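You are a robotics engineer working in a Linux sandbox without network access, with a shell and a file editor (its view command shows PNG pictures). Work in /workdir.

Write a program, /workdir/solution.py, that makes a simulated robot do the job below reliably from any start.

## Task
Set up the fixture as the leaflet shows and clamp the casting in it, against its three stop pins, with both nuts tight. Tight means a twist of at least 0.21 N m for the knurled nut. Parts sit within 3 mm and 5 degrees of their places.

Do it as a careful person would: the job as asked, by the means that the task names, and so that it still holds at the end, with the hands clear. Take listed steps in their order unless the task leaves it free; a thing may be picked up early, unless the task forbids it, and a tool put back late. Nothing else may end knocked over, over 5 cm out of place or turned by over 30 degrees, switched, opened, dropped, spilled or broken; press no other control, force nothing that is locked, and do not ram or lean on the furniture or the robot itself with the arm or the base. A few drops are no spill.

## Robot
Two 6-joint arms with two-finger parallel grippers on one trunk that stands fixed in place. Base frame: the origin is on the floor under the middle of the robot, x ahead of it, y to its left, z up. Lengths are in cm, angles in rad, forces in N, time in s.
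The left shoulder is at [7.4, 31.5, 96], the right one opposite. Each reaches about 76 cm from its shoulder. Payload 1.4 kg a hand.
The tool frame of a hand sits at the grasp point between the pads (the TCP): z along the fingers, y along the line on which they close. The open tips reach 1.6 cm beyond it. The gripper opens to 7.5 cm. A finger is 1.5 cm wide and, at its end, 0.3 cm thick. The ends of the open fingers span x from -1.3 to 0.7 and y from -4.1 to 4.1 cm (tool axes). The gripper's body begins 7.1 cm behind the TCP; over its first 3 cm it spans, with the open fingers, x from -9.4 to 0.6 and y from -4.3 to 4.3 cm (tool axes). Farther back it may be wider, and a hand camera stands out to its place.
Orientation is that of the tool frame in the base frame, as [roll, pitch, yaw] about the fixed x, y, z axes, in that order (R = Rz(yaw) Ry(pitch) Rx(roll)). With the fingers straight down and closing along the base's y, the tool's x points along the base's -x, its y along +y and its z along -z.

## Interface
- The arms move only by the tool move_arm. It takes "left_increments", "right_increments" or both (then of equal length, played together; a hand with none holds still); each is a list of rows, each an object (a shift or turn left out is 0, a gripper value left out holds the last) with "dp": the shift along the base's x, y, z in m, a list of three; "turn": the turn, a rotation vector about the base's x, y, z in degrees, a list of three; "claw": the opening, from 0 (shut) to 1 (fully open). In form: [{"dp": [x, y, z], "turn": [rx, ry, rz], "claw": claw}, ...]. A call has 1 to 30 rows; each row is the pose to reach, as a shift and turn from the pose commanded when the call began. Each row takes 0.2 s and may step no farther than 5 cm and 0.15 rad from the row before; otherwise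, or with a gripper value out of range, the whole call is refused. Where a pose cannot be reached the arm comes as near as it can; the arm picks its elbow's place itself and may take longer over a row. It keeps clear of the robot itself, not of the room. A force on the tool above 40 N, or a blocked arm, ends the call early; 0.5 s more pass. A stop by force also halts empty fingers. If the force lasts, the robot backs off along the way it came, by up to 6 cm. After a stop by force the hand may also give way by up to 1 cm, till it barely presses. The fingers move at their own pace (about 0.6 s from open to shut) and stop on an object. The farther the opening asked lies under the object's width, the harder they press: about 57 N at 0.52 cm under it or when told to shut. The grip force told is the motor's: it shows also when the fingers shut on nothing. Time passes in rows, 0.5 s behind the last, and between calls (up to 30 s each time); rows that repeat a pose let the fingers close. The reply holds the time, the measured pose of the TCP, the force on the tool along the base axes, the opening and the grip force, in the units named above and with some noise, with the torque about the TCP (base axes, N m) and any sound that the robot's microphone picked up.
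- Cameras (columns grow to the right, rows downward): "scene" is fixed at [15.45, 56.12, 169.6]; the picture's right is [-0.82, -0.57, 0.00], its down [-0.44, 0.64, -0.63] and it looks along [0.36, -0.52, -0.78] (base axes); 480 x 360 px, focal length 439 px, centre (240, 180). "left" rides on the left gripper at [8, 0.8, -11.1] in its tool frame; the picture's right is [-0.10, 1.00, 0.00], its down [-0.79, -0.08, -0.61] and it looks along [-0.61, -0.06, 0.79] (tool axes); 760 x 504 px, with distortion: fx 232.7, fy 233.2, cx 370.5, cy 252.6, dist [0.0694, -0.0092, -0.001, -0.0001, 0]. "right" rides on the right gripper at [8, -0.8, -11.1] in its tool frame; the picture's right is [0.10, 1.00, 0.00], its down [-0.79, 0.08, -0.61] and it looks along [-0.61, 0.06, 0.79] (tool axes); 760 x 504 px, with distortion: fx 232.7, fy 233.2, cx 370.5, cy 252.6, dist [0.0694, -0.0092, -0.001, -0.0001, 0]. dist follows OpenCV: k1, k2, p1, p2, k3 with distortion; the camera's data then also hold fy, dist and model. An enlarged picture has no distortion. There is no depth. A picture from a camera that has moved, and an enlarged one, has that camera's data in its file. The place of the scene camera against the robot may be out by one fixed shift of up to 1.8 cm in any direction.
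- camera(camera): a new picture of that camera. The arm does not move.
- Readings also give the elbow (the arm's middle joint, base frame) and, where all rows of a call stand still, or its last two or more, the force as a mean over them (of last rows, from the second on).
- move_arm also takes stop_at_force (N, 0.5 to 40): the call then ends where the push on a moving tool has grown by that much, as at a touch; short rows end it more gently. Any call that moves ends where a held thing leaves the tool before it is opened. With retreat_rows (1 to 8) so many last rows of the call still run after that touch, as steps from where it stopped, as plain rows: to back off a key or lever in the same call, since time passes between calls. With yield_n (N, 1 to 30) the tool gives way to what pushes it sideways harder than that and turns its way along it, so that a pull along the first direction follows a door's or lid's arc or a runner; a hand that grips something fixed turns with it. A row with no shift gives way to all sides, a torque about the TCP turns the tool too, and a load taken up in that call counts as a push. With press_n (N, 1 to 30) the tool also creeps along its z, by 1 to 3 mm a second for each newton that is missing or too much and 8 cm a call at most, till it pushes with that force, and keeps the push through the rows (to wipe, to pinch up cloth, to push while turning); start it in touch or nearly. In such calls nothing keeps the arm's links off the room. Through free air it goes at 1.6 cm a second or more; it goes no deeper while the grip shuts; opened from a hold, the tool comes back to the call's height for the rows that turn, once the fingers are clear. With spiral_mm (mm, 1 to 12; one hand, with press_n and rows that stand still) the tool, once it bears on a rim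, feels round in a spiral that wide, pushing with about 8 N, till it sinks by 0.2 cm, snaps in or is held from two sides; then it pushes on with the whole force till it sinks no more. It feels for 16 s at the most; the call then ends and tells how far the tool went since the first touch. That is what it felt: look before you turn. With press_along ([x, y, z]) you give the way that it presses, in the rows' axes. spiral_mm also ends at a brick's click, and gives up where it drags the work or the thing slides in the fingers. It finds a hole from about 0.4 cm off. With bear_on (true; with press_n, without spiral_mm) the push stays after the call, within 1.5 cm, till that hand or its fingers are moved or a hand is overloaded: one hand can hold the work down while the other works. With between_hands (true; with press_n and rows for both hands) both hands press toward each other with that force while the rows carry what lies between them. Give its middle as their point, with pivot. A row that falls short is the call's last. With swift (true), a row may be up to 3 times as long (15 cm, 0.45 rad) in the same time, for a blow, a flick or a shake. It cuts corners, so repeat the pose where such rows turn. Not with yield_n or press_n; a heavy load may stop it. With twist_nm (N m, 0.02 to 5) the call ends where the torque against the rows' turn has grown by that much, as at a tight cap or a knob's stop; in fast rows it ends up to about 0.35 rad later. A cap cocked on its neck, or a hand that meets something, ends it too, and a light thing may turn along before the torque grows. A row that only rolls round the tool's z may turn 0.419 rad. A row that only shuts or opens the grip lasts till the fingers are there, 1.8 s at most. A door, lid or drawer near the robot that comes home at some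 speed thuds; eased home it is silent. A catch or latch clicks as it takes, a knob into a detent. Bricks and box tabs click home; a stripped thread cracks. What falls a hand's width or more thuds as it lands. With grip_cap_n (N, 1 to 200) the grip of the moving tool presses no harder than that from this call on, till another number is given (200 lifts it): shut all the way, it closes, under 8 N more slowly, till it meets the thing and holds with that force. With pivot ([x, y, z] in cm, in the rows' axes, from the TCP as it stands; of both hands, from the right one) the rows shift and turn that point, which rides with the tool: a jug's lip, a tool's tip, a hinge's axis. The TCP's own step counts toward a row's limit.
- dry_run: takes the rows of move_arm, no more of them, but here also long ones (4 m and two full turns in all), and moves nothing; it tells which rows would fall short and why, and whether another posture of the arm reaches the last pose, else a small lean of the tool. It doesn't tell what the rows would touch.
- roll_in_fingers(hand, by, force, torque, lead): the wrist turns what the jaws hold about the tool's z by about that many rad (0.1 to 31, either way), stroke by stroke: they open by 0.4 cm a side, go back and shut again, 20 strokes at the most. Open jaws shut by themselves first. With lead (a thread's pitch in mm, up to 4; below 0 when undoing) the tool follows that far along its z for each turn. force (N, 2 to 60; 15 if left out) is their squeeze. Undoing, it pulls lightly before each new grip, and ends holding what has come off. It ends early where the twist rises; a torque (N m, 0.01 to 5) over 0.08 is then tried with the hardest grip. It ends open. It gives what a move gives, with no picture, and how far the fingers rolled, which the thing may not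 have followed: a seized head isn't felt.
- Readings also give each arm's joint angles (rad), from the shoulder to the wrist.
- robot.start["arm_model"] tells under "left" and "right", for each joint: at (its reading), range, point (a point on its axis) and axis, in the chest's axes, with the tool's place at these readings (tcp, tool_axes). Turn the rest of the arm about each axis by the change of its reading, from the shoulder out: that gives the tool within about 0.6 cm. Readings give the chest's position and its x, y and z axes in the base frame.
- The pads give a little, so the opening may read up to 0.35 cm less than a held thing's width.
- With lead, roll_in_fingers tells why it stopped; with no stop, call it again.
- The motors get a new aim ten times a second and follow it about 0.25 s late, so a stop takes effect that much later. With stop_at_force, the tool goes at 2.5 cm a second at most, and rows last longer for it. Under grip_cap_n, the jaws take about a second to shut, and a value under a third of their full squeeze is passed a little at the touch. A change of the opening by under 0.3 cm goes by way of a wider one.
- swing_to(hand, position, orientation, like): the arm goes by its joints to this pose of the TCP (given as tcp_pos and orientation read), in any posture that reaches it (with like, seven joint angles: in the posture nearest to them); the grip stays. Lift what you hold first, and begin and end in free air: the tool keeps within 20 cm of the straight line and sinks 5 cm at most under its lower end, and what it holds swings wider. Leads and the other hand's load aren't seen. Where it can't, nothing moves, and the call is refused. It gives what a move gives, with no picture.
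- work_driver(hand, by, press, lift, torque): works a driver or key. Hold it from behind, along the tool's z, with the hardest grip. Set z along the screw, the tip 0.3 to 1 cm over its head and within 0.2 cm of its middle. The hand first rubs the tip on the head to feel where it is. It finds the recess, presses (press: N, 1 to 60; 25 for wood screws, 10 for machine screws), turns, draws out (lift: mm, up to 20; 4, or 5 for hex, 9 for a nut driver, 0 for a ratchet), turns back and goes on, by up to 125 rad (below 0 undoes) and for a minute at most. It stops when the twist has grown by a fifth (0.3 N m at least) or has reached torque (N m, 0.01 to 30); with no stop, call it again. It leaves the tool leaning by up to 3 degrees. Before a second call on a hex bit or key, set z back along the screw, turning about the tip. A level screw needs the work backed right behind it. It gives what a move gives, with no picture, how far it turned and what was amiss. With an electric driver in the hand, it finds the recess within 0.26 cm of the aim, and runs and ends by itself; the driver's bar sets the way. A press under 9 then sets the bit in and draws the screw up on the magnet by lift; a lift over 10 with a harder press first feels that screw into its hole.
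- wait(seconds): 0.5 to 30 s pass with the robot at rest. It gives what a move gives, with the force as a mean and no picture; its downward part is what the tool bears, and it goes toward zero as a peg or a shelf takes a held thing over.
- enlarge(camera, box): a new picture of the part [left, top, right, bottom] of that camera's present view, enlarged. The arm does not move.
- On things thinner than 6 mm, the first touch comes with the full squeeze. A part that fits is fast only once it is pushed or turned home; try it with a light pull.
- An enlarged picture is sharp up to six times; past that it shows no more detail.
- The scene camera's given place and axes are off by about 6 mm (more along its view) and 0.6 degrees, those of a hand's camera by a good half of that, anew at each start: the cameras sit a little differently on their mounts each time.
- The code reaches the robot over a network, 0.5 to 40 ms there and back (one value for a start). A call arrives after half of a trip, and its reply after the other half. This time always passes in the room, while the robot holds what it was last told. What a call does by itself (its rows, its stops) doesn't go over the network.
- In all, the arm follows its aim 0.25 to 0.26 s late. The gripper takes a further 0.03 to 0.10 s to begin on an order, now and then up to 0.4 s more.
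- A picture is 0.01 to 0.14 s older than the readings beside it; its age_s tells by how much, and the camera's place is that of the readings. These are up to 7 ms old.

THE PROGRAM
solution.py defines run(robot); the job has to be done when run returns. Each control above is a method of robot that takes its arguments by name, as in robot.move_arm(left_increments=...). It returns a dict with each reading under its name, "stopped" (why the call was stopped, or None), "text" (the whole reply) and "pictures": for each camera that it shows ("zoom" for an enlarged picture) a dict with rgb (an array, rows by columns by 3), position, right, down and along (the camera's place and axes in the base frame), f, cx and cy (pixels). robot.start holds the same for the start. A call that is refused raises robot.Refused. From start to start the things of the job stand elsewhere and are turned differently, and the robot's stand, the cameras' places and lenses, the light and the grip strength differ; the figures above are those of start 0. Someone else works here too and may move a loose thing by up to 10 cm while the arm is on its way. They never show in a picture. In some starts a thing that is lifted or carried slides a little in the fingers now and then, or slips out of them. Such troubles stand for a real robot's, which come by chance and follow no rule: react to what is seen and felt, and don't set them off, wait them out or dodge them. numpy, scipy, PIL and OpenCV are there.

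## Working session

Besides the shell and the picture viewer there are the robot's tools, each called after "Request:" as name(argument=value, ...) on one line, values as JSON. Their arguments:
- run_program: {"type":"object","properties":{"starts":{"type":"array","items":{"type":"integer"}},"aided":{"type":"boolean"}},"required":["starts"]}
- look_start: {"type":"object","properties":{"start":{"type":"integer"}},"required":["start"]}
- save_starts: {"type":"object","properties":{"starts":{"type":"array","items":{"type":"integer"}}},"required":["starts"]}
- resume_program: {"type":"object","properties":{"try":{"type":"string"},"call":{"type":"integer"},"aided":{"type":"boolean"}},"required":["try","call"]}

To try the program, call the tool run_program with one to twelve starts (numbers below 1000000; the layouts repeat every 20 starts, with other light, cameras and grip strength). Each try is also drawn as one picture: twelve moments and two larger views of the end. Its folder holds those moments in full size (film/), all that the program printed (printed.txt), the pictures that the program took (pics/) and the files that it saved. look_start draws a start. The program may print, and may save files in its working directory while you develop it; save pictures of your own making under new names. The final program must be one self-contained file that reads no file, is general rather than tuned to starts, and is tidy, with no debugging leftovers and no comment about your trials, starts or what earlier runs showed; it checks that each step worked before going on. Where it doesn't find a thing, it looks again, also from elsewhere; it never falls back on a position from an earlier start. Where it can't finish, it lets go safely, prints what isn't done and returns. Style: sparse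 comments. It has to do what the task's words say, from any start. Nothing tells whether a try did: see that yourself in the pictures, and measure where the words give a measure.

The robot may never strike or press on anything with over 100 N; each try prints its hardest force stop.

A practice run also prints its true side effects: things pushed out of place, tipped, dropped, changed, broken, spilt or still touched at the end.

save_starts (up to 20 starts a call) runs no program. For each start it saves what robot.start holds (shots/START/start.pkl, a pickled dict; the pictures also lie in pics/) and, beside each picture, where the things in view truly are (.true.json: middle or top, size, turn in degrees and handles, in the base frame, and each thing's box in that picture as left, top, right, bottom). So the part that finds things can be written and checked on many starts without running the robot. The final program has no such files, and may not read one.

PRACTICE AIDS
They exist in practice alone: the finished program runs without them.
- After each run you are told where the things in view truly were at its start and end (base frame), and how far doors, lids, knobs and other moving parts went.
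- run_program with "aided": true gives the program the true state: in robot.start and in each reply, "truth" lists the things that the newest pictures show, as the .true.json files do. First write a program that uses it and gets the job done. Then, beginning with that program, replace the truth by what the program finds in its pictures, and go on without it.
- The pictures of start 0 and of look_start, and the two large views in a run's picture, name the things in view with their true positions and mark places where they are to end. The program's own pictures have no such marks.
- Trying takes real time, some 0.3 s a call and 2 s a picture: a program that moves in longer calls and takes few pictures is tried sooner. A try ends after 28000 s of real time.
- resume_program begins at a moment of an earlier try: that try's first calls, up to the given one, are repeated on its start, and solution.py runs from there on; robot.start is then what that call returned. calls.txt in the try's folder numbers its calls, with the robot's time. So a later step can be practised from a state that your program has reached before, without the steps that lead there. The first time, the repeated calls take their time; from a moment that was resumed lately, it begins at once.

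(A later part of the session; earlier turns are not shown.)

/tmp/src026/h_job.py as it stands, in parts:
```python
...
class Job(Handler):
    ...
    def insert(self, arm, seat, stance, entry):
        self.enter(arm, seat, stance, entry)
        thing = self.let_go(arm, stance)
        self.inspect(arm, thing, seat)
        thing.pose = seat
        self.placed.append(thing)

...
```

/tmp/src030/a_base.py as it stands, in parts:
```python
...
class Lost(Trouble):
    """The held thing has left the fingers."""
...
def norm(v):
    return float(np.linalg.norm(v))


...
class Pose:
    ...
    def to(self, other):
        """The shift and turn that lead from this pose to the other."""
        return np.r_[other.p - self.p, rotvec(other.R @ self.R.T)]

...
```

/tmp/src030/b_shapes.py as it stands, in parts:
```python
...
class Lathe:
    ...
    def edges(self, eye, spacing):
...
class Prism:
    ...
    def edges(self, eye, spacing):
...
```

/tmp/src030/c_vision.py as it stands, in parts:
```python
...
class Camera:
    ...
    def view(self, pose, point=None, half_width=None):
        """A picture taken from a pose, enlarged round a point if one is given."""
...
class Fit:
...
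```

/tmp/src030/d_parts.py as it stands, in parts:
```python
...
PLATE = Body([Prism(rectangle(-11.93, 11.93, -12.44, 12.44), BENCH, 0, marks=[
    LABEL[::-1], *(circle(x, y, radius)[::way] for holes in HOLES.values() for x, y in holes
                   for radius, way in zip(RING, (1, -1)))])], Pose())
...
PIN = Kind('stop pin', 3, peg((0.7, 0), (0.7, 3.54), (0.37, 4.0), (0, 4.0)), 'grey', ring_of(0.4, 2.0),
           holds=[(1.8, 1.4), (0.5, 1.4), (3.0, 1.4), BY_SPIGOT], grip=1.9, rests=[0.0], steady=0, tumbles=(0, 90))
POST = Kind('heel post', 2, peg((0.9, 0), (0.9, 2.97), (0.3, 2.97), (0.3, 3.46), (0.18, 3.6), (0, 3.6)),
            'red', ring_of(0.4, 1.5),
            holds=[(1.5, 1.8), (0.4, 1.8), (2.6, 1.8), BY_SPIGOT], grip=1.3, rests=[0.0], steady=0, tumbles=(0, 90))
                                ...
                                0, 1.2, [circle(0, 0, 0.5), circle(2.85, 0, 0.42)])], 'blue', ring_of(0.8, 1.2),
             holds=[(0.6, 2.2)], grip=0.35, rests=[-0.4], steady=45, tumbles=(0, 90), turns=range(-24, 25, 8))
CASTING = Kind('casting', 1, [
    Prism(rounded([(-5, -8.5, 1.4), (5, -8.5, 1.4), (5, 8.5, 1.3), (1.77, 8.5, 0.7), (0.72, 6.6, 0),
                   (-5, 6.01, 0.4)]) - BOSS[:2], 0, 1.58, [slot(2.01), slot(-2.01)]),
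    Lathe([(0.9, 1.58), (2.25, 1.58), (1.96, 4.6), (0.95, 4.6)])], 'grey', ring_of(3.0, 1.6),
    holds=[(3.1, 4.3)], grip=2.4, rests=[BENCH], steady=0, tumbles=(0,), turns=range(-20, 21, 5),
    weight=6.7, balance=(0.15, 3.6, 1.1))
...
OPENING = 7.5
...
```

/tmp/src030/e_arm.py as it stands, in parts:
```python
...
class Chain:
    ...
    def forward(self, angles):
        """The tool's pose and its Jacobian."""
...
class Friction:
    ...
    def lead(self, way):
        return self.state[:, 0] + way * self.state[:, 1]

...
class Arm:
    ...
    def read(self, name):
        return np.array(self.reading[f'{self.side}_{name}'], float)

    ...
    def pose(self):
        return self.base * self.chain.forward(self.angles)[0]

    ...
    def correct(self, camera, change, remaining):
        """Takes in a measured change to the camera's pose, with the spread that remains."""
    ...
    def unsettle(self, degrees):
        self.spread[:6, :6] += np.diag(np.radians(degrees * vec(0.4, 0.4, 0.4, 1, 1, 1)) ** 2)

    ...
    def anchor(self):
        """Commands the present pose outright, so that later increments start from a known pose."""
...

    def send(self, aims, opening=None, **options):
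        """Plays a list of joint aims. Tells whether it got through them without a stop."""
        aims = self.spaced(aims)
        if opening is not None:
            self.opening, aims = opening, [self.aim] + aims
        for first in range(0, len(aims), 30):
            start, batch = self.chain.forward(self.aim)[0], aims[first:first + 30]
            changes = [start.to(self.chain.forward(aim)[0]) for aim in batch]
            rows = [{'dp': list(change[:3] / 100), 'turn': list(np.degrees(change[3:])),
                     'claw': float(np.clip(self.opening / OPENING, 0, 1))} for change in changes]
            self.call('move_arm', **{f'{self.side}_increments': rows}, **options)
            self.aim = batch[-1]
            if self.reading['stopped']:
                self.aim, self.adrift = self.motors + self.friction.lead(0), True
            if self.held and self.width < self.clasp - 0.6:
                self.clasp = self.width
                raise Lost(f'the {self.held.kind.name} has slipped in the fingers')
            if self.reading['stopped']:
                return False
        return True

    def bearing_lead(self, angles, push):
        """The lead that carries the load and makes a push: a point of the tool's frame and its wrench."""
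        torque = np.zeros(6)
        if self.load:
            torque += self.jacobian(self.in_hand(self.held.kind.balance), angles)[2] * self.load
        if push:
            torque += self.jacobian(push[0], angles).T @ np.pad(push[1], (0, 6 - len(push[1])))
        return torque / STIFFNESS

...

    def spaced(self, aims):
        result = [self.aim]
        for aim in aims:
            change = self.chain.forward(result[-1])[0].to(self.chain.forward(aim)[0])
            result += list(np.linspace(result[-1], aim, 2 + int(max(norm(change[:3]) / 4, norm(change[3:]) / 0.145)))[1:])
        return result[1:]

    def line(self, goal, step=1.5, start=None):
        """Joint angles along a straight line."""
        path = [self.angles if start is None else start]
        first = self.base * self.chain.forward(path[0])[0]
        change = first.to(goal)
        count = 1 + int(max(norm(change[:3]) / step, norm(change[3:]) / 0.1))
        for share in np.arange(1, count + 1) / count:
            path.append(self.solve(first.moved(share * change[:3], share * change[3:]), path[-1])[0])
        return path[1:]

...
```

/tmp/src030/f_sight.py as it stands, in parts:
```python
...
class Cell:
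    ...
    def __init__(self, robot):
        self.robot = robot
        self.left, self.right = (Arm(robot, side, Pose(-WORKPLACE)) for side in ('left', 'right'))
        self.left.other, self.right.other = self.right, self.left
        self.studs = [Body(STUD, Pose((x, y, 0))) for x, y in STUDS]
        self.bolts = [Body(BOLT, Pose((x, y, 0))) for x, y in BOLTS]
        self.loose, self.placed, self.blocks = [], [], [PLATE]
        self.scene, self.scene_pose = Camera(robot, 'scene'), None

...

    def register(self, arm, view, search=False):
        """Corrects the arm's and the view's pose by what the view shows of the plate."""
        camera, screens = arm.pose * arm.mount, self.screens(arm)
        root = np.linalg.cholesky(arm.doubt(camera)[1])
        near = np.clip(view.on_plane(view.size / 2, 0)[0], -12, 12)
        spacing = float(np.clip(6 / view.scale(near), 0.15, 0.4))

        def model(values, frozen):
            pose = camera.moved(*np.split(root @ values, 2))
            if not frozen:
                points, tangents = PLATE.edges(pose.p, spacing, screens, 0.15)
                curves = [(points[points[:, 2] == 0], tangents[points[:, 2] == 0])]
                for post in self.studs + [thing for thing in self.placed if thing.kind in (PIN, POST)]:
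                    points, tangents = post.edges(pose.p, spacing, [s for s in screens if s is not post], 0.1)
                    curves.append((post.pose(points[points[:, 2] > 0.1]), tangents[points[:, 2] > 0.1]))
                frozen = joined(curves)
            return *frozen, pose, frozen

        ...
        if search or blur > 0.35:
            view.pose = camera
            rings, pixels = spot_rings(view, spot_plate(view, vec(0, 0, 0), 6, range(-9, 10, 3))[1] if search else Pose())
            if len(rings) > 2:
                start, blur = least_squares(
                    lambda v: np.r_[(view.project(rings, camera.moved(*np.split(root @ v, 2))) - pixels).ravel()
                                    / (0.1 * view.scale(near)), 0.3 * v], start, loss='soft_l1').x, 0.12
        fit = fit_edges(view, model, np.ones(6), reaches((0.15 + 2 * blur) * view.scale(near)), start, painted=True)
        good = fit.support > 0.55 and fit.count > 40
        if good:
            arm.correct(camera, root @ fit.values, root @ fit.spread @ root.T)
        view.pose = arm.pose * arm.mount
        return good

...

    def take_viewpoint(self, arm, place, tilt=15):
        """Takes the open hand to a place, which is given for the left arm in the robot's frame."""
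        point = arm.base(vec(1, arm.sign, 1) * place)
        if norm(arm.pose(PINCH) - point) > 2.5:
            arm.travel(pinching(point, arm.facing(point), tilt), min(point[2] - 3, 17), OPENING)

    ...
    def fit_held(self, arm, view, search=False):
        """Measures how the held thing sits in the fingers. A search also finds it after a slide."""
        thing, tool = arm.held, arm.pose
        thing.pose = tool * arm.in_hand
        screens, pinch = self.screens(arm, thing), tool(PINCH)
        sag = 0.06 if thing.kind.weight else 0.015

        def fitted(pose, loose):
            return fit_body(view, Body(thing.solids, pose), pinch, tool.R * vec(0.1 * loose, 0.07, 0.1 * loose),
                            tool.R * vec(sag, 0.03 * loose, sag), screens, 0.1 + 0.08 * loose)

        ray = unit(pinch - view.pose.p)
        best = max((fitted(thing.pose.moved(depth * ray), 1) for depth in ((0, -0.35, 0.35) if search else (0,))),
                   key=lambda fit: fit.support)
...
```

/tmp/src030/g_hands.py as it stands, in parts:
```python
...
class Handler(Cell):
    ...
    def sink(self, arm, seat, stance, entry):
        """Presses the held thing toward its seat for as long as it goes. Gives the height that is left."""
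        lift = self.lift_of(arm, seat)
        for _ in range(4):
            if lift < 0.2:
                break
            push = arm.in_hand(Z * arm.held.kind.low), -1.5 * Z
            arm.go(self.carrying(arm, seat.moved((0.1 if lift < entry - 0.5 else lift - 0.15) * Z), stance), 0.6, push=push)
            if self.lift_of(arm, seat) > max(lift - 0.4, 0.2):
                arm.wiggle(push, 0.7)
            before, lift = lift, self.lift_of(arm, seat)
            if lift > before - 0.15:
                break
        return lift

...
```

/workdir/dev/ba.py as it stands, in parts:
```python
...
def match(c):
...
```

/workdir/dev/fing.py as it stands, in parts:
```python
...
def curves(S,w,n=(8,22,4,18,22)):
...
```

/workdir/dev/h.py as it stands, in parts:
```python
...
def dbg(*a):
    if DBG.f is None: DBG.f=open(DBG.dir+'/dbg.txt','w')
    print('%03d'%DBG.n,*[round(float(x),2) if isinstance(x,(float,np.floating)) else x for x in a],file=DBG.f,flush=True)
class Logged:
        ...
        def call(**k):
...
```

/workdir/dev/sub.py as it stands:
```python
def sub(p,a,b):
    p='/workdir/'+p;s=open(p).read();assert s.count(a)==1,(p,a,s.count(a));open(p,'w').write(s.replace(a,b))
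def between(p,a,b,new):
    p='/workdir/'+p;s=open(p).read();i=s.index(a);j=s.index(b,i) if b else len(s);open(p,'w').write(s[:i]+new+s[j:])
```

```bash
cd /workdir; for s in 2 3; do echo == $s; sed -n '/STEP casting/,/STEP far knurled/p' runs/030_start$s/dbg.txt | grep -E "reg|INSPECT|STEP|again|held|EXAM|PLAN|lift" | cut -c1-150; done | head -220
```

```text
== 2
274 STEP casting 427.6 557.94
278 PLAN casting [  1.24 -29.15  -2.09] [-0.57 -4.30  1.38] h-11 t23 o6.3 m0.76 h0 t23 o6.3 m0.71 0.47
280  again casting True 0.80* 0.46 0.33 [ 0.55  0.08 -0.08  0.25 -0.36  0.19]
282  again casting True 0.67* [-0.01 -0.01  0.06 -0.13  0.38 -0.34]
287  reg r True 0.84 228 [-0.36  0.08 -0.30 -0.97  0.40  0.35]
287  held True 0.85* 0.81 0.67 [ 0.02  0.04  0.06  0.03 -0.21 -0.02] at [-1.54 -4.30  8.86] 0.74 0.54
289  reg r False 0.46 127 [ 0.00  0.00  0.00  0.00  0.00  0.00]
289  reg r True 0.74 191 [ 0.16 -0.31  0.06 -0.13 -0.04 -0.39]
289  held True 0.81 0.82* 0.69 0.80 0.80 [ 0.03  0.00 -0.10  0.49  0.04  0.12] at [-0.69 -4.83  5.40] 0.62 -0.89
293  reg r True 0.67 246 [-0.03 -0.06 -0.02  0.14  0.09 -0.08]
293  held True 0.87* 0.81 0.73 [-0.03 -0.00  0.06 -0.27 -0.17 -0.12] at [-0.85 -4.66  1.90] 0.58 0.07
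297  reg r False 0.43 165 [ 0.00  0.00  0.00  0.00  0.00  0.00]
297  reg r True 0.66 261 [-0.18  0.23  0.15  0.44  0.28  0.13]
297  held True 0.88* [ 0.01  0.01  0.01 -0.37  0.37 -0.00] at [ 0.04 -5.06  1.35] 0.36 -0.79
299  reg r False 0.25 89 [ 0.00  0.00  0.00  0.00  0.00  0.00]
299  reg r True 0.65 253 [-0.13  0.15 -0.00  0.17  0.21  0.21]
299  held True 0.87* [ 0.01  0.00 -0.00 -0.05  0.15 -0.02] at [ 0.12 -5.08  1.37] 0.23 -0.51
303  reg r False 0.45 185 [ 0.00  0.00  0.00  0.00  0.00  0.00]
303  reg r True 0.78 308 [ 0.25 -0.18 -0.09 -0.45 -0.57 -0.31]
303 INSPECT casting 0.84* 0.67 0.21 [ 0.06 -0.04 -0.05  0.16 -0.22 -0.22]
303 STEP far strap 477.1 630.37
307 PLAN strap [  4.33 -37.87  -0.42] [ 7.00  3.50  2.96] h-2 t44 o3.4 m-59.91 h0 t44 o3.4 m0.14 1.48
307 PLAN strap [  4.33 -37.87  -0.42] [-9.00 -6.00  0.00] h-2 t20 o4.2 m0.78 h-50 t20 o4.2 m0.55 1.06
310  again strap True 0.83* 0.57 [ 0.24  0.12 -0.31 -0.46  0.13 -0.00]
312  again strap True 0.78* [ 0.07 -0.09  0.01 -0.48  0.10 -0.11]
318  reg r True 0.72 325 [ 0.08  0.14  0.00  0.70 -0.25 -0.06]
319  held True 0.78* 0.73 0.52 0.75 0.75 [-0.01 -0.01 -0.11 -0.09  0.12  0.11] at [-9.39 -5.64  2.50] 0.81 -50.07
324 PLAN strap [-9.36 -5.83  0.06] [ 7.00  3.50  2.96] h-50 t38 o4.2 m0.78 h0 t38 o3.4 m0.63 1.11
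327  again strap True 0.90* 0.55 0.40 [ 0.11 -0.01 -0.16 -0.35 -0.71 -0.16]
329  again strap True 0.89* [ 0.00 -0.14 -0.06 -0.53  0.46 -0.04]
334  reg l True 0.87 240 [-0.13 -0.19  0.13 -0.09 -0.10 -0.15]
334  held True 0.91* 0.46 0.86 [ 0.16 -0.01  0.16  0.01  0.21 -0.47] at [ 6.44  3.42  7.67] 1.35 -0.09
336  reg l True 0.84 216 [ 0.03  0.04 -0.00 -0.12 -0.01  0.12]
336  held True 0.86* [-0.00 -0.01  0.01  0.22 -0.09 -0.11] at [ 6.67  3.55  6.14] 0.91 0.04
340  reg l True 0.82 217 [-0.02  0.01 -0.03  0.01  0.06 -0.02]
340  held True 0.86* [-0.00 -0.00  0.00  0.03 -0.00 -0.03] at [ 6.84  3.58  6.13] 0.47 -0.31
343  reg l True 0.82 217 [-0.02  0.01 -0.03  0.02  0.06 -0.01]
343  held True 0.86* [-0.00 -0.00  0.00  0.01 -0.01 -0.01] at [ 6.84  3.58  6.14] 0.49 -0.31
346  reg l True 0.82 213 [ 0.01 -0.00  0.00 -0.01 -0.02 -0.00]
346  held True 0.86* [-0.00 -0.00  0.00  0.01 -0.02  0.00] at [ 6.83  3.59  6.15] 0.49 -0.32
359   lift 3.08 [-0.18  0.19]
360   lift 2.42 [-0.01  0.06]
360   lift 2.42 [-0.01  0.06]
361   lift -0.15 [-0.01  0.05]
361   lift -0.15 [-0.01  0.05]
363  reg l True 0.73 162 [ 0.04 -0.00  0.08 -0.04 -0.06 -0.10]
363  held True 0.90* [ 0.00  0.00  0.01 -0.07 -0.28  0.09] at [ 7.05  3.53  2.99] 0.27 -0.13
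363   lift 0.03 [ 0.05  0.03]
367  reg l True 0.84 208 [-0.01  0.02 -0.04  0.01  0.06  0.00]
367 INSPECT strap 0.90* 0.51 0.33 [ 0.02  0.04 -0.08  0.20 -0.32 -0.22]
367 STEP near strap 579.3 759.67
371 PLAN strap [  3.83 -42.86  -0.42] [-7.00  3.50  2.96] h179 t8 o3.4 m-83.52 h0 t8 o4.2 m0.61 1.48
371 PLAN strap [  3.83 -42.86  -0.42] [-9.00 -6.00  0.00] h-1 t26 o4.2 m0.76 h110 t26 o3.4 m0.54 1.03
373  again strap True 0.82* 0.52 0.48 [ 0.57  0.24 -0.23  0.03 -0.46  0.20]
375  again strap True 0.79* [ 0.09 -0.11  0.02 -1.32 -0.15 -0.25]
381  reg r True 0.58 249 [ 0.36 -0.16 -0.01  0.24 -0.61 -0.17]
382  held True 0.83* 0.80 0.70 0.83 0.84 [ 0.01 -0.01 -0.02  0.14 -0.23 -0.07] at [-8.63 -6.36  2.60] 0.1 109.8
387 PLAN strap [-9.02 -6.28 -0.08] [-7.00  3.50  2.96] h-70 t17 o4.2 m0.70 h0 t17 o4.2 m0.61 1.12
391  again strap True 0.75* 0.56 0.44 [-0.01 -0.42  0.01 -0.22 -0.43  0.05]
393  again strap True 0.73* [-0.05  0.02  0.06  0.51 -1.19  0.15]
398  reg l True 0.83 340 [ 0.02 -0.05 -0.02  0.01 -0.00  0.17]
398  held True 0.87* 0.80 0.68 [ 0.04 -0.00  0.02  0.03  0.08  0.25] at [-7.07  3.43  8.00] 0.36 179.61
400  reg l True 0.86 252 [ 0.01  0.04  0.02  0.11 -0.06  0.06]
400  held True 0.75* [ 0.03 -0.00 -0.04 -0.18  0.21  0.20] at [-7.07  3.52  6.38] 0.43 179.61
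402   lift 2.96 [-0.01 -0.05]
403   lift 2.36 [-0.01  0.06]
403   lift 2.36 [-0.01  0.06]
404   lift -0.07 [-0.03  0.01]
404   lift -0.07 [-0.03  0.01]
406  reg l True 0.9 240 [ 0.02  0.02 -0.00  0.06 -0.04 -0.03]
406  held True 0.78* [-0.00 -0.00 -0.01  0.05 -0.31 -0.06] at [-6.98  3.53  2.94] 0.26 179.99
406   lift -0.02 [ 0.02  0.03]
410  reg l True 0.84 297 [ 0.00  0.01 -0.06  0.03  0.06  0.00]
410 INSPECT strap 0.90* 0.89 0.42 [ 0.03  0.04 -0.03 -0.03 -0.00  0.10]
410 STEP far washer 660.8 874.89
414 PLAN washer [ 1.41 39.49 -0.20] [ 7.00  3.50  4.16] h11 t35 o4.3 m0.80 h-26 t35 o3.5 m0.06 3.22
416  again washer True 0.91* 0.35 0.27 [-0.13  0.35 -0.13  0.51  0.10  0.00]
418  again washer True 0.87* [-0.01 -0.02  0.04  0.03 -0.00 -0.00]
423  reg l True 0.81 172 [-0.08 -0.13  0.13 -0.24  0.04 -0.51]
423  held True 0.92* 0.85 0.89 [-0.02 -0.00  0.00  0.03  0.13 -0.02] at [ 6.81  3.00  9.10] 0.89 -38.04
425  reg l True 0.89 108 [ 0.09  0.10 -0.01  0.01 -0.08  0.06]
425  held True 0.93* [-0.01 -0.01  0.02  0.14 -0.06 -0.11] at [ 6.89  3.61  6.29] 0.58 -37.27
427   lift 1.96 [ 0.08  0.11]
428   lift 1.82 [-0.08  0.04]
429   lift 0.95 [-0.18  0.02]
430   lift 0.08 [-0.07 -0.02]
430   lift 0.08 [-0.07 -0.02]
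432  reg l False 0.5 111 [ 0.00  0.00  0.00  0.00  0.00  0.00]
432  reg l True 0.62 134 [ 0.10 -0.09 -0.14  0.29 -0.49  0.58]
432  held True 0.96* [ 0.01  0.00 -0.01 -0.06 -0.03  0.05] at [ 7.06  3.40  4.17] 0.31 -36.87
432   lift 0.01 [ 0.06 -0.10]
436  reg l True 0.69 224 [-0.04  0.02 -0.08  0.13  0.09  0.02]
436 INSPECT washer 0.92* 0.45 0.23 [ 0.02 -0.07 -0.11  0.25 -0.54  0.00]
436 STEP near washer 707.8 950.65
440 PLAN washer [ 6.61 39.48 -0.20] [-7.00  3.50  4.16] h10 t23 o4.3 m0.80 h-78 t23 o3.5 m0.17 4.72
443  again washer True 0.96* [ 0.04  0.38 -0.20  0.91 -0.24  0.00]
445  again washer True 0.84* [-0.03 -0.01 -0.01  0.07  0.03  0.00]
451  reg l True 0.66 197 [-0.24 -0.14  0.17  0.37  0.02  0.31]
451  held True 0.86 0.87* 0.83 [ 0.12  0.01 -0.25 -0.29  0.72  0.11] at [-7.18  3.46  8.71] 1.06 -88.2
453  reg l True 0.79 156 [ 0.04 -0.02  0.03 -0.10 -0.09 -0.09]
453  held True 0.87* [-0.07 -0.01  0.11 -0.07 -0.36  0.02] at [-6.94  3.35  6.45] 0.11 -88.62
459   lift 2.04 [ 0.19 -0.09]
460   lift 2.05 [ 0.21 -0.07]
461   lift 2.01 [ 0.19 -0.11]
463  reg l True 0.75 150 [ 0.04  0.03 -0.02  0.05 -0.08 -0.06]
463  held True 0.87* [-0.03 -0.00  0.04 -0.00 -0.25  0.00] at [-6.77  3.32  6.19] 0.75 -88.51
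463   lift 2.03 [ 0.23 -0.18]
465  reg l True 0.79 150 [-0.01 -0.01 -0.03 -0.01  0.03  0.01]
465  held True 0.89* [-0.01 -0.00  0.02  0.04 -0.08 -0.02] at [-7.23  3.61  6.22] 0.62 -88.56
467  reg l True 0.81 157 [ 0.01 -0.00  0.00 -0.04 -0.01  0.03]
467  held True 0.87* [-0.00  0.00  0.00 -0.02 -0.02  0.01] at [-7.04  3.56  6.54] 0.29 -89.27
468   lift 2.01 [ 0.18 -0.15]
469   lift 1.77 [ 0.06 -0.10]
470   lift 1.25 [ 0.02 -0.12]
471   lift 0.14 [ 0.07 -0.14]
471   lift 0.14 [ 0.07 -0.14]
473  reg l True 0.64 177 [-0.05 -0.08  0.01 -0.12  0.13 -0.02]
473  held True 0.92* [ 0.01  0.00 -0.02  0.01  0.05 -0.01] at [-6.99  3.32  4.39] 0.49 -88.64
473   lift 0.23 [ 0.01 -0.18]
477  reg l True 0.59 201 [ 0.01  0.01 -0.05  0.03 -0.02 -0.06]
477 INSPECT washer 0.90* 0.34 0.21 [ 0.10 -0.16  0.01  0.22 -0.45  0.00]
477 STEP far knurled nut 773.2 1054.97
== 3
279 STEP casting 435.0 571.8
283 PLAN casting [  5.71 -29.89  -2.08] [-0.57 -4.30  1.38] h-2 t23 o6.3 m0.79 h0 t23 o6.3 m0.71 0.38
285  again casting False  [ 0.00  0.00  0.00  0.00  0.00  0.00]
287  reg r True 0.75 381 [-0.33 -0.07 -0.12  0.01  0.29 -0.00]
290 EXAMINE casting [  5.78 -27.44  -0.13] True casting [ -3.87 -27.95  -2.49] lean1 yaw-12
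290 PLAN casting [ -3.87 -27.95  -2.49] [-0.57 -4.30  1.38] h-12 t23 o6.3 m0.76 h0 t23 o6.3 m0.71 0.49
292  again casting True 0.85* 0.64 0.36 [-0.31 -0.32  0.20  0.66  0.66  0.18]
294  again casting True 0.72* [-0.02  0.06  0.04 -0.13  0.26 -0.09]
303  reg r True 0.88 227 [-0.12 -0.02 -0.14 -0.54  0.10  0.15]
303  held True 0.92 0.90 0.93* [ 0.04  0.08  0.09 -0.64 -0.01 -0.12] at [-0.77 -4.21  9.47] 0.2 0.76
305  reg r True 0.72 197 [ 0.08 -0.04  0.07 -0.01 -0.12 -0.14]
305  held True 0.92* 0.89 0.91 [ 0.02 -0.00 -0.05  0.29  0.03  0.12] at [-0.81 -4.62  5.36] 0.66 -0.16
311  reg r True 0.68 250 [ 0.02 -0.05  0.01  0.05 -0.01 -0.08]
311  held True 0.93* 0.89 0.92 [ 0.01  0.00  0.00  0.01  0.09  0.01] at [-0.79 -4.46  2.18] 0.62 -0.32
315  reg r False 0.52 205 [ 0.00  0.00  0.00  0.00  0.00  0.00]
315  reg r True 0.65 273 [-0.16  0.24  0.09  0.42  0.24  0.07]
315  held True 0.94* [-0.01  0.01  0.02 -0.40 -0.27 -0.09] at [ 0.06 -5.08  1.31] 0.25 -0.65
317  reg r False 0.29 109 [ 0.00  0.00  0.00  0.00  0.00  0.00]
317  reg r True 0.65 264 [-0.11  0.14 -0.02  0.22  0.23  0.23]
317  held True 0.94* [-0.00  0.00  0.00 -0.01 -0.00 -0.00] at [ 0.11 -5.08  1.32] 0.16 -0.52
321  reg r False 0.46 209 [ 0.00  0.00  0.00  0.00  0.00  0.00]
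321  reg r True 0.71 304 [ 0.21 -0.16 -0.06 -0.52 -0.50 -0.21]
321 INSPECT casting 0.88* 0.35 0.29 [ 0.06 -0.06 -0.09  0.28 -0.15 -0.33]
321 STEP far strap 517.0 678.68
325 PLAN strap [  4.59 -36.92  -0.43] [ 7.00  3.50  2.96] h1 t44 o3.4 m-56.25 h0 t44 o3.4 m0.14 1.7
325 PLAN strap [  4.59 -36.92  -0.43] [-9.00 -6.00  0.00] h1 t20 o4.2 m0.77 h-50 t20 o4.2 m0.56 1.1
328  again strap True 0.86* 0.48 0.53 [-0.04  0.00 -0.23 -0.38 -0.23  0.25]
330  again strap True 0.83* [ 0.02  0.02  0.02 -0.19  0.10 -0.01]
337  reg r True 0.82 365 [ 0.32 -0.02  0.03  0.48 -0.33 -0.10]
338  held True 0.77* 0.75 0.68 0.80 0.77 [-0.03  0.00 -0.08  0.21  0.01  0.00] at [-9.14 -5.69  2.62] 0.56 -49.96
343 PLAN strap [-9.24 -5.80 -0.04] [ 7.00  3.50  2.96] h-50 t35 o4.2 m0.78 h0 t35 o3.4 m0.63 0.92
346  again strap True 0.92 0.92* 0.60 [-0.12 -0.14 -0.15 -0.11 -0.45 -0.18]
348  again strap True 0.86* [ 0.04 -0.06  0.01 -0.60  0.66  0.07]
354  reg l True 0.59 164 [-0.62 -0.20 -0.05  0.66  0.76  0.09]
354  held True 0.88* 0.79 0.86 [ 0.01 -0.02 -0.01  0.28  0.15 -0.10] at [ 5.99  3.76  7.78] 2.29 -0.23
356  reg l True 0.65 150 [ 0.09  0.02  0.05 -0.02 -0.18  0.06]
356  held True 0.82* [-0.00  0.00 -0.00  0.12 -0.16 -0.24] at [ 6.67  4.04  6.14] 1.16 0.3
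362  reg l True 0.66 167 [-0.03  0.03 -0.06  0.04  0.12 -0.01]
362  held True 0.82* [ 0.00  0.00 -0.00  0.01 -0.02 -0.03] at [ 6.76  3.68  6.03] 1.15 -0.45
377  reg l True 0.67 169 [ 0.04 -0.01  0.05  0.02 -0.12 -0.12]
377  held True 0.82* [-0.01 -0.00  0.01 -0.03 -0.09  0.04] at [ 6.91  3.59  6.13] 2.27 -0.65
388  reg l True 0.65 162 [ 0.04  0.06 -0.01  0.04 -0.04  0.07]
388  held True 0.82* [-0.00 -0.00  0.00  0.01 -0.02 -0.01] at [ 6.94  3.72  6.16] 3.7 -1.17
402   lift 2.72 [-0.32  0.12]
403   lift -0.34 [-0.36  0.08]
403   lift -0.34 [-0.36  0.08]
405  reg l True 0.78 170 [ 0.37  0.00  0.13 -0.38 -0.63 -0.13]
405  held True 0.84* [ 0.03  0.00 -0.02  0.37 -0.22 -0.25] at [ 7.06  3.54  2.82] 1.08 -0.37
405   lift -0.14 [ 0.06  0.04]
409  reg l True 0.73 186 [ 0.08  0.01  0.02 -0.31 -0.05  0.18]
409 INSPECT strap 0.94* 0.92 0.35 [ 0.07  0.04 -0.05  0.86 -0.20 -0.22]
409 STEP near strap 644.2 836.68
413 PLAN strap [  3.32 -43.81  -0.43] [-7.00  3.50  2.96] h-180 t11 o3.4 m-84.67 h0 t11 o4.2 m0.61 2.23
413 PLAN strap [  3.32 -43.81  -0.43] [-9.00 -6.00  0.00] h0 t26 o4.2 m0.75 h110 t26 o3.4 m0.54 1.24
415  again strap True 0.85* 0.48 0.60 [ 0.24 -0.29 -0.10 -0.52 -0.86  0.42]
417  again strap True 0.84* [-0.05 -0.03 -0.01  0.07  0.11 -0.15]
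426  reg r True 0.68 281 [ 0.01 -0.14 -0.04 -0.61  0.08  0.06]
427  held True 0.83 0.84* 0.81 0.84 0.82 [ 0.04 -0.00 -0.09  0.28  0.06  0.09] at [-8.66 -6.54  2.60] 1.07 109.66
432 PLAN strap [-8.85 -6.29 -0.05] [-7.00  3.50  2.96] h-70 t23 o4.2 m0.72 h0 t23 o4.2 m0.61 1.0
435  again strap True 0.77* 0.55 0.54 [-0.05 -0.37 -0.09  0.84 -0.58  0.14]
437  again strap False 0.74 [ 0.00  0.00  0.00  0.00  0.00  0.00]
439  reg l True 0.72 361 [ 0.03  0.18  0.06  0.01  0.08 -0.02]
440 EXAMINE strap [-8.91 -6.66  0.46] True strap [-8.71 -6.50 -0.21] lean1 yaw110
440 PLAN strap [-8.71 -6.50 -0.21] [-7.00  3.50  2.96] h-70 t17 o3.4 m0.72 h0 t17 o4.2 m0.61 1.09
442  again strap True 0.79* 0.59 0.56 [-0.17 -0.02  0.10  1.14 -0.76  0.33]
444  again strap True 0.73* [ 0.02  0.02  0.04  0.16 -0.66  0.07]
451  reg l True 0.84 348 [-0.04 -0.16  0.01 -0.15 -0.04  0.08]
451  held True 0.88* 0.75 0.69 [-0.03 -0.00 -0.04 -0.05 -0.10  0.20] at [-7.09  3.49  8.05] 0.39 -179.93
453  reg l True 0.9 254 [ 0.03  0.02 -0.02  0.05 -0.02  0.07]
453  held True 0.77* [ 0.01  0.00 -0.02 -0.06  0.04  0.02] at [-7.24  3.70  6.16] 0.86 -179.86
461  reg l True 0.87 264 [-0.01  0.01 -0.03 -0.00  0.05 -0.04]
461  held True 0.75* [-0.00  0.00  0.01 -0.05  0.01 -0.02] at [-6.97  3.54  6.35] 0.53 -179.82
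462   lift 2.92 [ 0.04  0.10]
463   lift 2.35 [ 0.01  0.11]
463   lift 2.35 [ 0.01  0.11]
464   lift -0.13 [ 0.01  0.06]
464   lift -0.13 [ 0.01  0.06]
466  reg l True 0.92 254 [-0.00 -0.01  0.04  0.09 -0.06 -0.17]
466  held True 0.80* [-0.01 -0.01 -0.01  0.23 -0.42  0.06] at [-6.96  3.53  2.94] 0.2 179.8
466   lift -0.02 [ 0.04  0.03]
470  reg l True 0.85 294 [ 0.01 -0.00 -0.07 -0.02  0.05  0.13]
470 INSPECT strap 0.88 0.89* 0.46 [ 0.01  0.04 -0.01  0.10  0.15 -0.02]
470 STEP far washer 756.4 991.84
474 PLAN washer [ 1.42 39.52 -0.19] [ 7.00  3.50  4.16] h11 t35 o4.3 m0.80 h-26 t35 o3.5 m0.06 4.71
476  again washer True 0.89* 0.27 [-0.07  0.21 -0.11  0.40  0.17  0.00]
478  again washer True 0.88* [ 0.02  0.00  0.03  0.04  0.03  0.00]
484  reg l True 0.61 144 [-0.01 -0.02  0.21 -0.14 -0.07 -0.24]
484  held True 0.94* 0.89 0.88 [-0.08 -0.00 -0.04 -0.42 -0.15  0.29] at [ 6.88  3.31  8.65] 0.54 -38.08
486  reg l True 0.94 116 [ 0.08  0.09 -0.06 -0.06  0.00  0.02]
486  held True 0.89* [ 0.02  0.00 -0.02 -0.17 -0.10  0.10] at [ 6.84  3.56  6.41] 0.29 -37.52
494   lift 1.96 [-0.22  0.03]
495   lift 1.48 [-0.17  0.02]
495   lift 1.48 [-0.17  0.02]
496   lift 0.19 [-0.08  0.01]
496   lift 0.19 [-0.08  0.01]
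498  reg l True 0.58 127 [ 0.01  0.01 -0.01  0.06  0.02  0.08]
```

```bash
cd /workdir; sed -n '/^332 /,/^363 /p' runs/030_start2/dbg.txt | cut -c1-190 | head -60; echo; sed -n '/^352 /,/^366 /p' runs/030_start3/dbg.txt | cut -c1-190; sed -n '/^435 /,/^440 /p' runs/030_start3/dbg.txt | cut -c1-190;
```

```text
332   go [ 0.67 -0.57  1.19 -1.35 -1.59  0.05] F [-0.50  0.40 -4.00]
333   travel l [ 0.36 -0.11  0.63 -0.34 -1.23  0.30] elb 0.87 fr [ 0.08 -0.10  0.08 -0.16  0.23  0.07] [ 0.14  0.55  0.50  0.64  0.27  0.29]
334  reg l True 0.87 240 [-0.13 -0.19  0.13 -0.09 -0.10 -0.15]
334  held True 0.91* 0.46 0.86 [ 0.16 -0.01  0.16  0.01  0.21 -0.47] at [ 6.44  3.42  7.67] 1.35 -0.09
335   go [ 0.33 -0.01  0.49 -0.27 -1.00  0.03] F [ 1.00 -1.60 -0.10]
336  reg l True 0.84 216 [ 0.03  0.04 -0.00 -0.12 -0.01  0.12]
336  held True 0.86* [-0.00 -0.01  0.01  0.22 -0.09 -0.11] at [ 6.67  3.55  6.14] 0.91 0.04
337   nudge [ 0.33 -0.05  0.36] -> [ 0.21 -0.03  0.29] [ 0.10 -0.60 -0.00]
338   nudge [ 0.21 -0.03  0.29] -> [ 0.20 -0.07  0.28] [-0.10 -0.60 -0.00]
339   nudge [ 0.20 -0.07  0.28] -> [ 0.15 -0.07  0.33] [-0.20 -0.40  0.30]
340  reg l True 0.82 217 [-0.02  0.01 -0.03  0.01  0.06 -0.02]
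340  held True 0.86* [-0.00 -0.00  0.00  0.03 -0.00 -0.03] at [ 6.84  3.58  6.13] 0.47 -0.31
341   nudge [ 0.16 -0.08  0.37] -> [ 0.16 -0.08  0.36] [-0.10 -0.40  0.30]
342   nudge [ 0.16 -0.08  0.36] -> [ 0.14 -0.07  0.32] [-0.10 -0.40  0.30]
343  reg l True 0.82 217 [-0.02  0.01 -0.03  0.02  0.06 -0.01]
343  held True 0.86* [-0.00 -0.00  0.00  0.01 -0.01 -0.01] at [ 6.84  3.58  6.14] 0.49 -0.31
344   nudge [ 0.16 -0.08  0.36] -> [ 0.18 -0.09  0.36] [-0.20 -0.50  0.30]
345   nudge [ 0.18 -0.09  0.36] -> [ 0.18 -0.09  0.35] [-0.20 -0.50  0.30]
346  reg l True 0.82 213 [ 0.01 -0.00  0.00 -0.01 -0.02 -0.00]
346  held True 0.86* [-0.00 -0.00  0.00  0.01 -0.02  0.00] at [ 6.83  3.59  6.15] 0.49 -0.32
347   nudge [ 0.17 -0.09  0.35] -> [ 0.17 -0.06  0.32] [-0.10 -0.50  0.40]
348   nudge [ 0.17 -0.06  0.32] -> [ 0.08 -0.05  0.29] [ 0.00 -0.20  0.20]
349   nudge [ 0.08 -0.05  0.29] -> [ 0.24 -0.13  0.34] [-0.10 -0.50  0.10]
350   nudge [ 0.24 -0.13  0.34] -> [ 0.12 -0.08  0.30] [ 0.00 -0.20  0.20]
351   nudge [ 0.12 -0.08  0.30] -> [ 0.38 -0.16  0.38] [ 0.30 -0.60 -0.40]
352   nudge [ 0.38 -0.16  0.38] -> [ 0.19 -0.10  0.27] [ 0.30  0.10  0.10]
353   nudge [ 0.19 -0.10  0.27] -> [ 0.18 -0.09  0.24] [ 0.30  0.10  0.10]
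354   nudge [ 0.18 -0.09  0.24] -> [ 0.17 -0.09  0.24] [ 0.30  0.20  0.10]
355   nudge [ 0.17 -0.09  0.24] -> [ 0.16 -0.09  0.24] [ 0.30  0.20  0.10]
356   nudge [ 0.16 -0.09  0.24] -> [ 0.16 -0.09  0.24] [ 0.30  0.20  0.10]
357   nudge [ 0.16 -0.09  0.24] -> [ 0.16 -0.09  0.24] [ 0.30  0.20  0.10]
358   nudge [ 0.16 -0.09  0.24] -> [ 0.06 -0.05  0.19] [ 0.40  0.50  0.30]
359   go [ 0.17 -0.18 -0.04 -0.22 -0.39 -0.06] F [-10.50   6.50  -0.50]
359   lift 3.08 [-0.18  0.19]
360   go [ 0.00 -0.05  0.51 -0.04 -0.24 -0.01] F [ 1.10 -1.10  0.00]
360   lift 2.42 [-0.01  0.06]
360   lift 2.42 [-0.01  0.06]
361   go [ 0.01 -0.05  0.25  0.01 -0.00 -0.01] F [-0.10  1.90  2.00]
361   lift -0.15 [-0.01  0.05]
361   lift -0.15 [-0.01  0.05]
363  reg l True 0.73 162 [ 0.04 -0.00  0.08 -0.04 -0.06 -0.10]

352   go [ 0.41 -0.44  0.81 -1.16 -1.25 -0.05] F [ 0.90 -1.00 -3.80]
353   travel l [ 0.31 -0.44  0.54 -0.61 -1.17  0.27] elb 0.8 fr [-0.20  0.02 -0.61  0.20  0.04 -0.02] [ 0.32  0.75  0.70  0.55  0.51  0.26]
354  reg l True 0.59 164 [-0.62 -0.20 -0.05  0.66  0.76  0.09]
354  held True 0.88* 0.79 0.86 [ 0.01 -0.02 -0.01  0.28  0.15 -0.10] at [ 5.99  3.76  7.78] 2.29 -0.23
355   go [ 0.37 -0.49  0.54 -0.77 -1.39 -0.11] F [-1.00 -0.50 -0.20]
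356  reg l True 0.65 150 [ 0.09  0.02  0.05 -0.02 -0.18  0.06]
356  held True 0.82* [-0.00  0.00 -0.00  0.12 -0.16 -0.24] at [ 6.67  4.04  6.14] 1.16 0.3
357   nudge [ 0.33 -0.54  0.36] -> [ 0.36 -0.19  0.42] [ 0.60 -1.30  0.10]
358   nudge [ 0.36 -0.19  0.42] -> [ 0.07 -0.09  0.33] [ 0.80 -0.60  0.20]
359   nudge [ 0.07 -0.09  0.33] -> [ 0.17 -0.15  0.42] [ 0.80 -0.80  0.10]
360   nudge [ 0.17 -0.15  0.42] -> [ 0.24 -0.04  0.42] [ 0.90 -1.00  0.60]
361   nudge [ 0.24 -0.04  0.42] -> [ 0.21 -0.15  0.41] [ 0.80 -0.70  0.50]
362  reg l True 0.66 167 [-0.03  0.03 -0.06  0.04  0.12 -0.01]
362  held True 0.82* [ 0.00  0.00 -0.00  0.01 -0.02 -0.03] at [ 6.76  3.68  6.03] 1.15 -0.45
363   nudge [ 0.24 -0.18  0.47] -> [ 0.19 -0.14  0.36] [ 1.00 -0.60  0.40]
364   nudge [ 0.19 -0.14  0.36] -> [ 0.12 -0.13  0.26] [ 1.00 -0.50  0.30]
365   nudge [ 0.12 -0.13  0.26] -> [ 0.22 -0.13  0.18] [ 1.40 -0.50  0.60]
366   nudge [ 0.22 -0.13  0.18] -> [ 0.16 -0.14  0.41] [ 1.40 -0.30  0.50]
435  again strap True 0.77* 0.55 0.54 [-0.05 -0.37 -0.09  0.84 -0.58  0.14]
437  again strap False 0.74 [ 0.00  0.00  0.00  0.00  0.00  0.00]
438   travel l [-0.08  0.22 -0.13  0.36  0.30 -0.11] elb 0.95 fr [-0.05  0.03 -0.60  0.19  0.05  0.03] [ 0.27  0.92  0.76  0.55  0.39  0.27]
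439  reg l True 0.72 361 [ 0.03  0.18  0.06  0.01  0.08 -0.02]
440  sight [-8.91 -6.66  0.46] 5.91 m1.61 strap [-8.71 -6.50 -0.21] lean1 yaw110; m1.59 strap [-8.76 -6.47 -0.14] lean1 yaw110; m0.87 strap [-9.68 -3.86 -0.20] lean1 yaw-70; m0.79 strap [-9.
```

```bash
cd /workdir; python3 - <<'EOF'
import re,glob,collections,numpy as np
res=collections.defaultdict(list)
for f in glob.glob('runs/030*/dbg.txt')+glob.glob('runs/02[678]*/dbg.txt'):
    L=open(f).read().split('\n');kind=None;st=0
    for l in L:
        m=re.match(r'\d+ PLAN ([a-z ]+) \[.*?\] \[\s*(\S+)',l)
        if m: kind=m.group(1)+(' far' if float(m.group(2))>3 else ' near');st=0
        if re.search(r'grip 0 ',l) and st==0: st=1;row=[];continue
        m=re.search(r'(go|travel [lr]) \[([^\]]*)\]',l)
        if m and 1<=st<=3:
            row.append(float(m.group(2).replace('-',' -').split()[2]));st+=1
            if st==4: res[kind].append(row)
for k,v in sorted(res.items()): print(k,len(v),np.mean(v,0).round(2),np.std(v,0).round(2))
EOF
```

```text
casting near 6 [ 0.26 -0.67 -0.26] [0.21 0.39 0.27]
heel post far 6 [ 0.08 -0.15 -0.06] [0.18 0.15 0.13]
heel post near 6 [0.15 0.06 0.13] [0.21 0.06 0.09]
knurled nut far 4 [ 0.04 -0.1   0.11] [0.06 0.1  0.12]
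knurled nut near 2 [ 0.16 -0.02 -0.09] [0.34 0.02 0.03]
rest pad far 10 [0.38 0.1  0.1 ] [0.19 0.11 0.14]
rest pad near 17 [0.21 0.12 0.11] [0.22 0.15 0.19]
stop pin far 15 [0.26 0.09 0.16] [0.24 0.26 0.2 ]
stop pin near 6 [0.29 0.11 0.16] [0.23 0.21 0.23]
strap far 6 [0.8  0.62 0.36] [0.21 0.44 0.24]
strap near 20 [0.74 0.32 0.17] [0.27 0.21 0.23]
washer far 8 [ 0.14 -0.11  0.13] [0.18 0.26 0.23]
washer near 6 [ 0.22 -0.03  0.12] [0.21 0.12 0.19]
```

```bash
cd /workdir; cat > /tmp/e.py <<'EOF'
exec(open('/workdir/dev/sub.py').read())
sub('src/d_parts.py',"tumbles=(0, 90), turns=range(-24, 25, 8))","tumbles=(0, 90),\n             turns=range(-24, 25, 8), weight=1.2)")
sub('src/f_sight.py',"sag = 0.06 if thing.kind.weight else 0.015","sag = 0.06 if thing.kind is CASTING else 0.015")
sub('src/g_hands.py',"push = arm.in_hand(Z * arm.held.kind.low), -1.5 * Z","push = arm.in_hand(Z * arm.held.kind.low), -(1.5 + arm.load) * Z")
between('src/e_arm.py','    def send(self','    def bearing_lead','''    def play(self, aims, **options):
        start = self.chain.forward(self.aim)[0]
        changes = [start.to(self.chain.forward(aim)[0]) for aim in aims]
        rows = [{'dp': list(change[:3] / 100), 'turn': list(np.degrees(change[3:])),
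                 'claw': float(np.clip(self.opening / OPENING, 0, 1))} for change in changes]
        self.call('move_arm', **{f'{self.side}_increments': rows}, **options)
        ended = self.reading['stopped'] or 'out of reach' in self.reading['text']
        self.aim = self.motors + self.friction.lead(0) if ended else aims[-1]
        self.adrift |= bool(ended)
        if self.held and self.width < self.clasp - 0.6:
            self.clasp = self.width
            raise Lost(f'the {self.held.kind.name} has slipped in the fingers')
        return not ended

    def send(self, aims, opening=None, **options):
        """Plays a list of joint aims. Tells whether it got through them without a stop."""
        if opening is not None:
            self.opening, aims = opening, [self.aim] + aims
        aims, balked = self.spaced(aims), False
        while aims:
            if self.play(aims[:30], **options):
                aims = aims[30:]
            elif self.reading['stopped'] or balked:
                return False
            else:
                self.anchor()
                nearest = np.linalg.norm(np.array(aims[:30]) - self.aim, axis=1).argmin()
                aims, balked = self.spaced(aims[nearest:]), True
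        return True

''')
between('src/e_arm.py','    def spaced(self','    def line(','''    def spaced(self, aims):
        """The aims, with more between them where a step is too long for a row."""
        done, pending = [self.aim], list(aims)
        while pending:
            step = self.chain.forward(done[-1])[0].to(self.chain.forward(pending[0])[0])
            if norm(step[:3]) > 4.5 or norm(step[3:]) > 0.147:
                pending.insert(0, (done[-1] + pending[0]) / 2)
            else:
                done.append(pending.pop(0))
        return done[1:]

''')
sub('src/f_sight.py',"        self.loose, self.placed, self.blocks = [], [], [PLATE]\n","        self.loose, self.placed, self.blocks, self.landmarks = [], [], [PLATE], list(self.studs)\n")
sub('src/f_sight.py','''    def register(self, arm, view, search=False):
        """Corrects the arm's and the view's pose by what the view shows of the plate."""
''','''    def sight_plate(self, arm, view, search):
        """Fits the camera's pose to what the view shows of the plate and of what stands on it."""
''')
sub('src/f_sight.py','''                for post in self.studs + [thing for thing in self.placed if thing.kind in (PIN, POST)]:
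                    points, tangents = post.edges(pose.p, spacing, [s for s in screens if s is not post], 0.1)
                    curves.append((post.pose(points[points[:, 2] > 0.1]), tangents[points[:, 2] > 0.1]))
''','''                for body in self.landmarks:
                    points, tangents = body.edges(pose.p, spacing, [s for s in screens if s is not body], 0.1)
                    curves.append((body.pose(points[points[:, 2] > 0.1]), tangents[points[:, 2] > 0.1] @ body.pose.R.T))
''')
between('src/f_sight.py','        good = fit.support > 0.55 and fit.count > 40','    def take_viewpoint','''        return Fit(root @ fit.values, root @ fit.spread @ root.T, fit.support * (fit.count > 40), fit.count)

    def locate(self, arm, view):
        """Corrects the arm's and the view's pose. More error is allowed for only if that fits clearly better."""
        spread, least = arm.spread.copy(), 0.52
        for slack, search in ((0, False), (0.6, False), (0, True), (1.5, False), (0, True)):
            arm.unsettle(slack)
            fit = self.sight_plate(arm, view, search)
            if fit.support > least:
                arm.correct(arm.pose * arm.mount, fit.values, fit.spread)
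                view.pose = arm.pose * arm.mount
                return True
            if not slack and not search:
                least = max(least, fit.support + 0.08)
        arm.spread = spread
        return False

''')
EOF
python3 /tmp/e.py; grep -n "register\|view_plate" src/*.py dev/h.py
```

```text
src/f_sight.py:112:    def view_plate(self, arm, search=False):
src/f_sight.py:117:        return view if self.register(arm, view, search) or self.register(arm, view, True) else None
src/f_sight.py:127:            if score > 0.25 and calibrated and self.view_plate(arm, search=True):
dev/h.py:37:@hook(Cell,'register')
```

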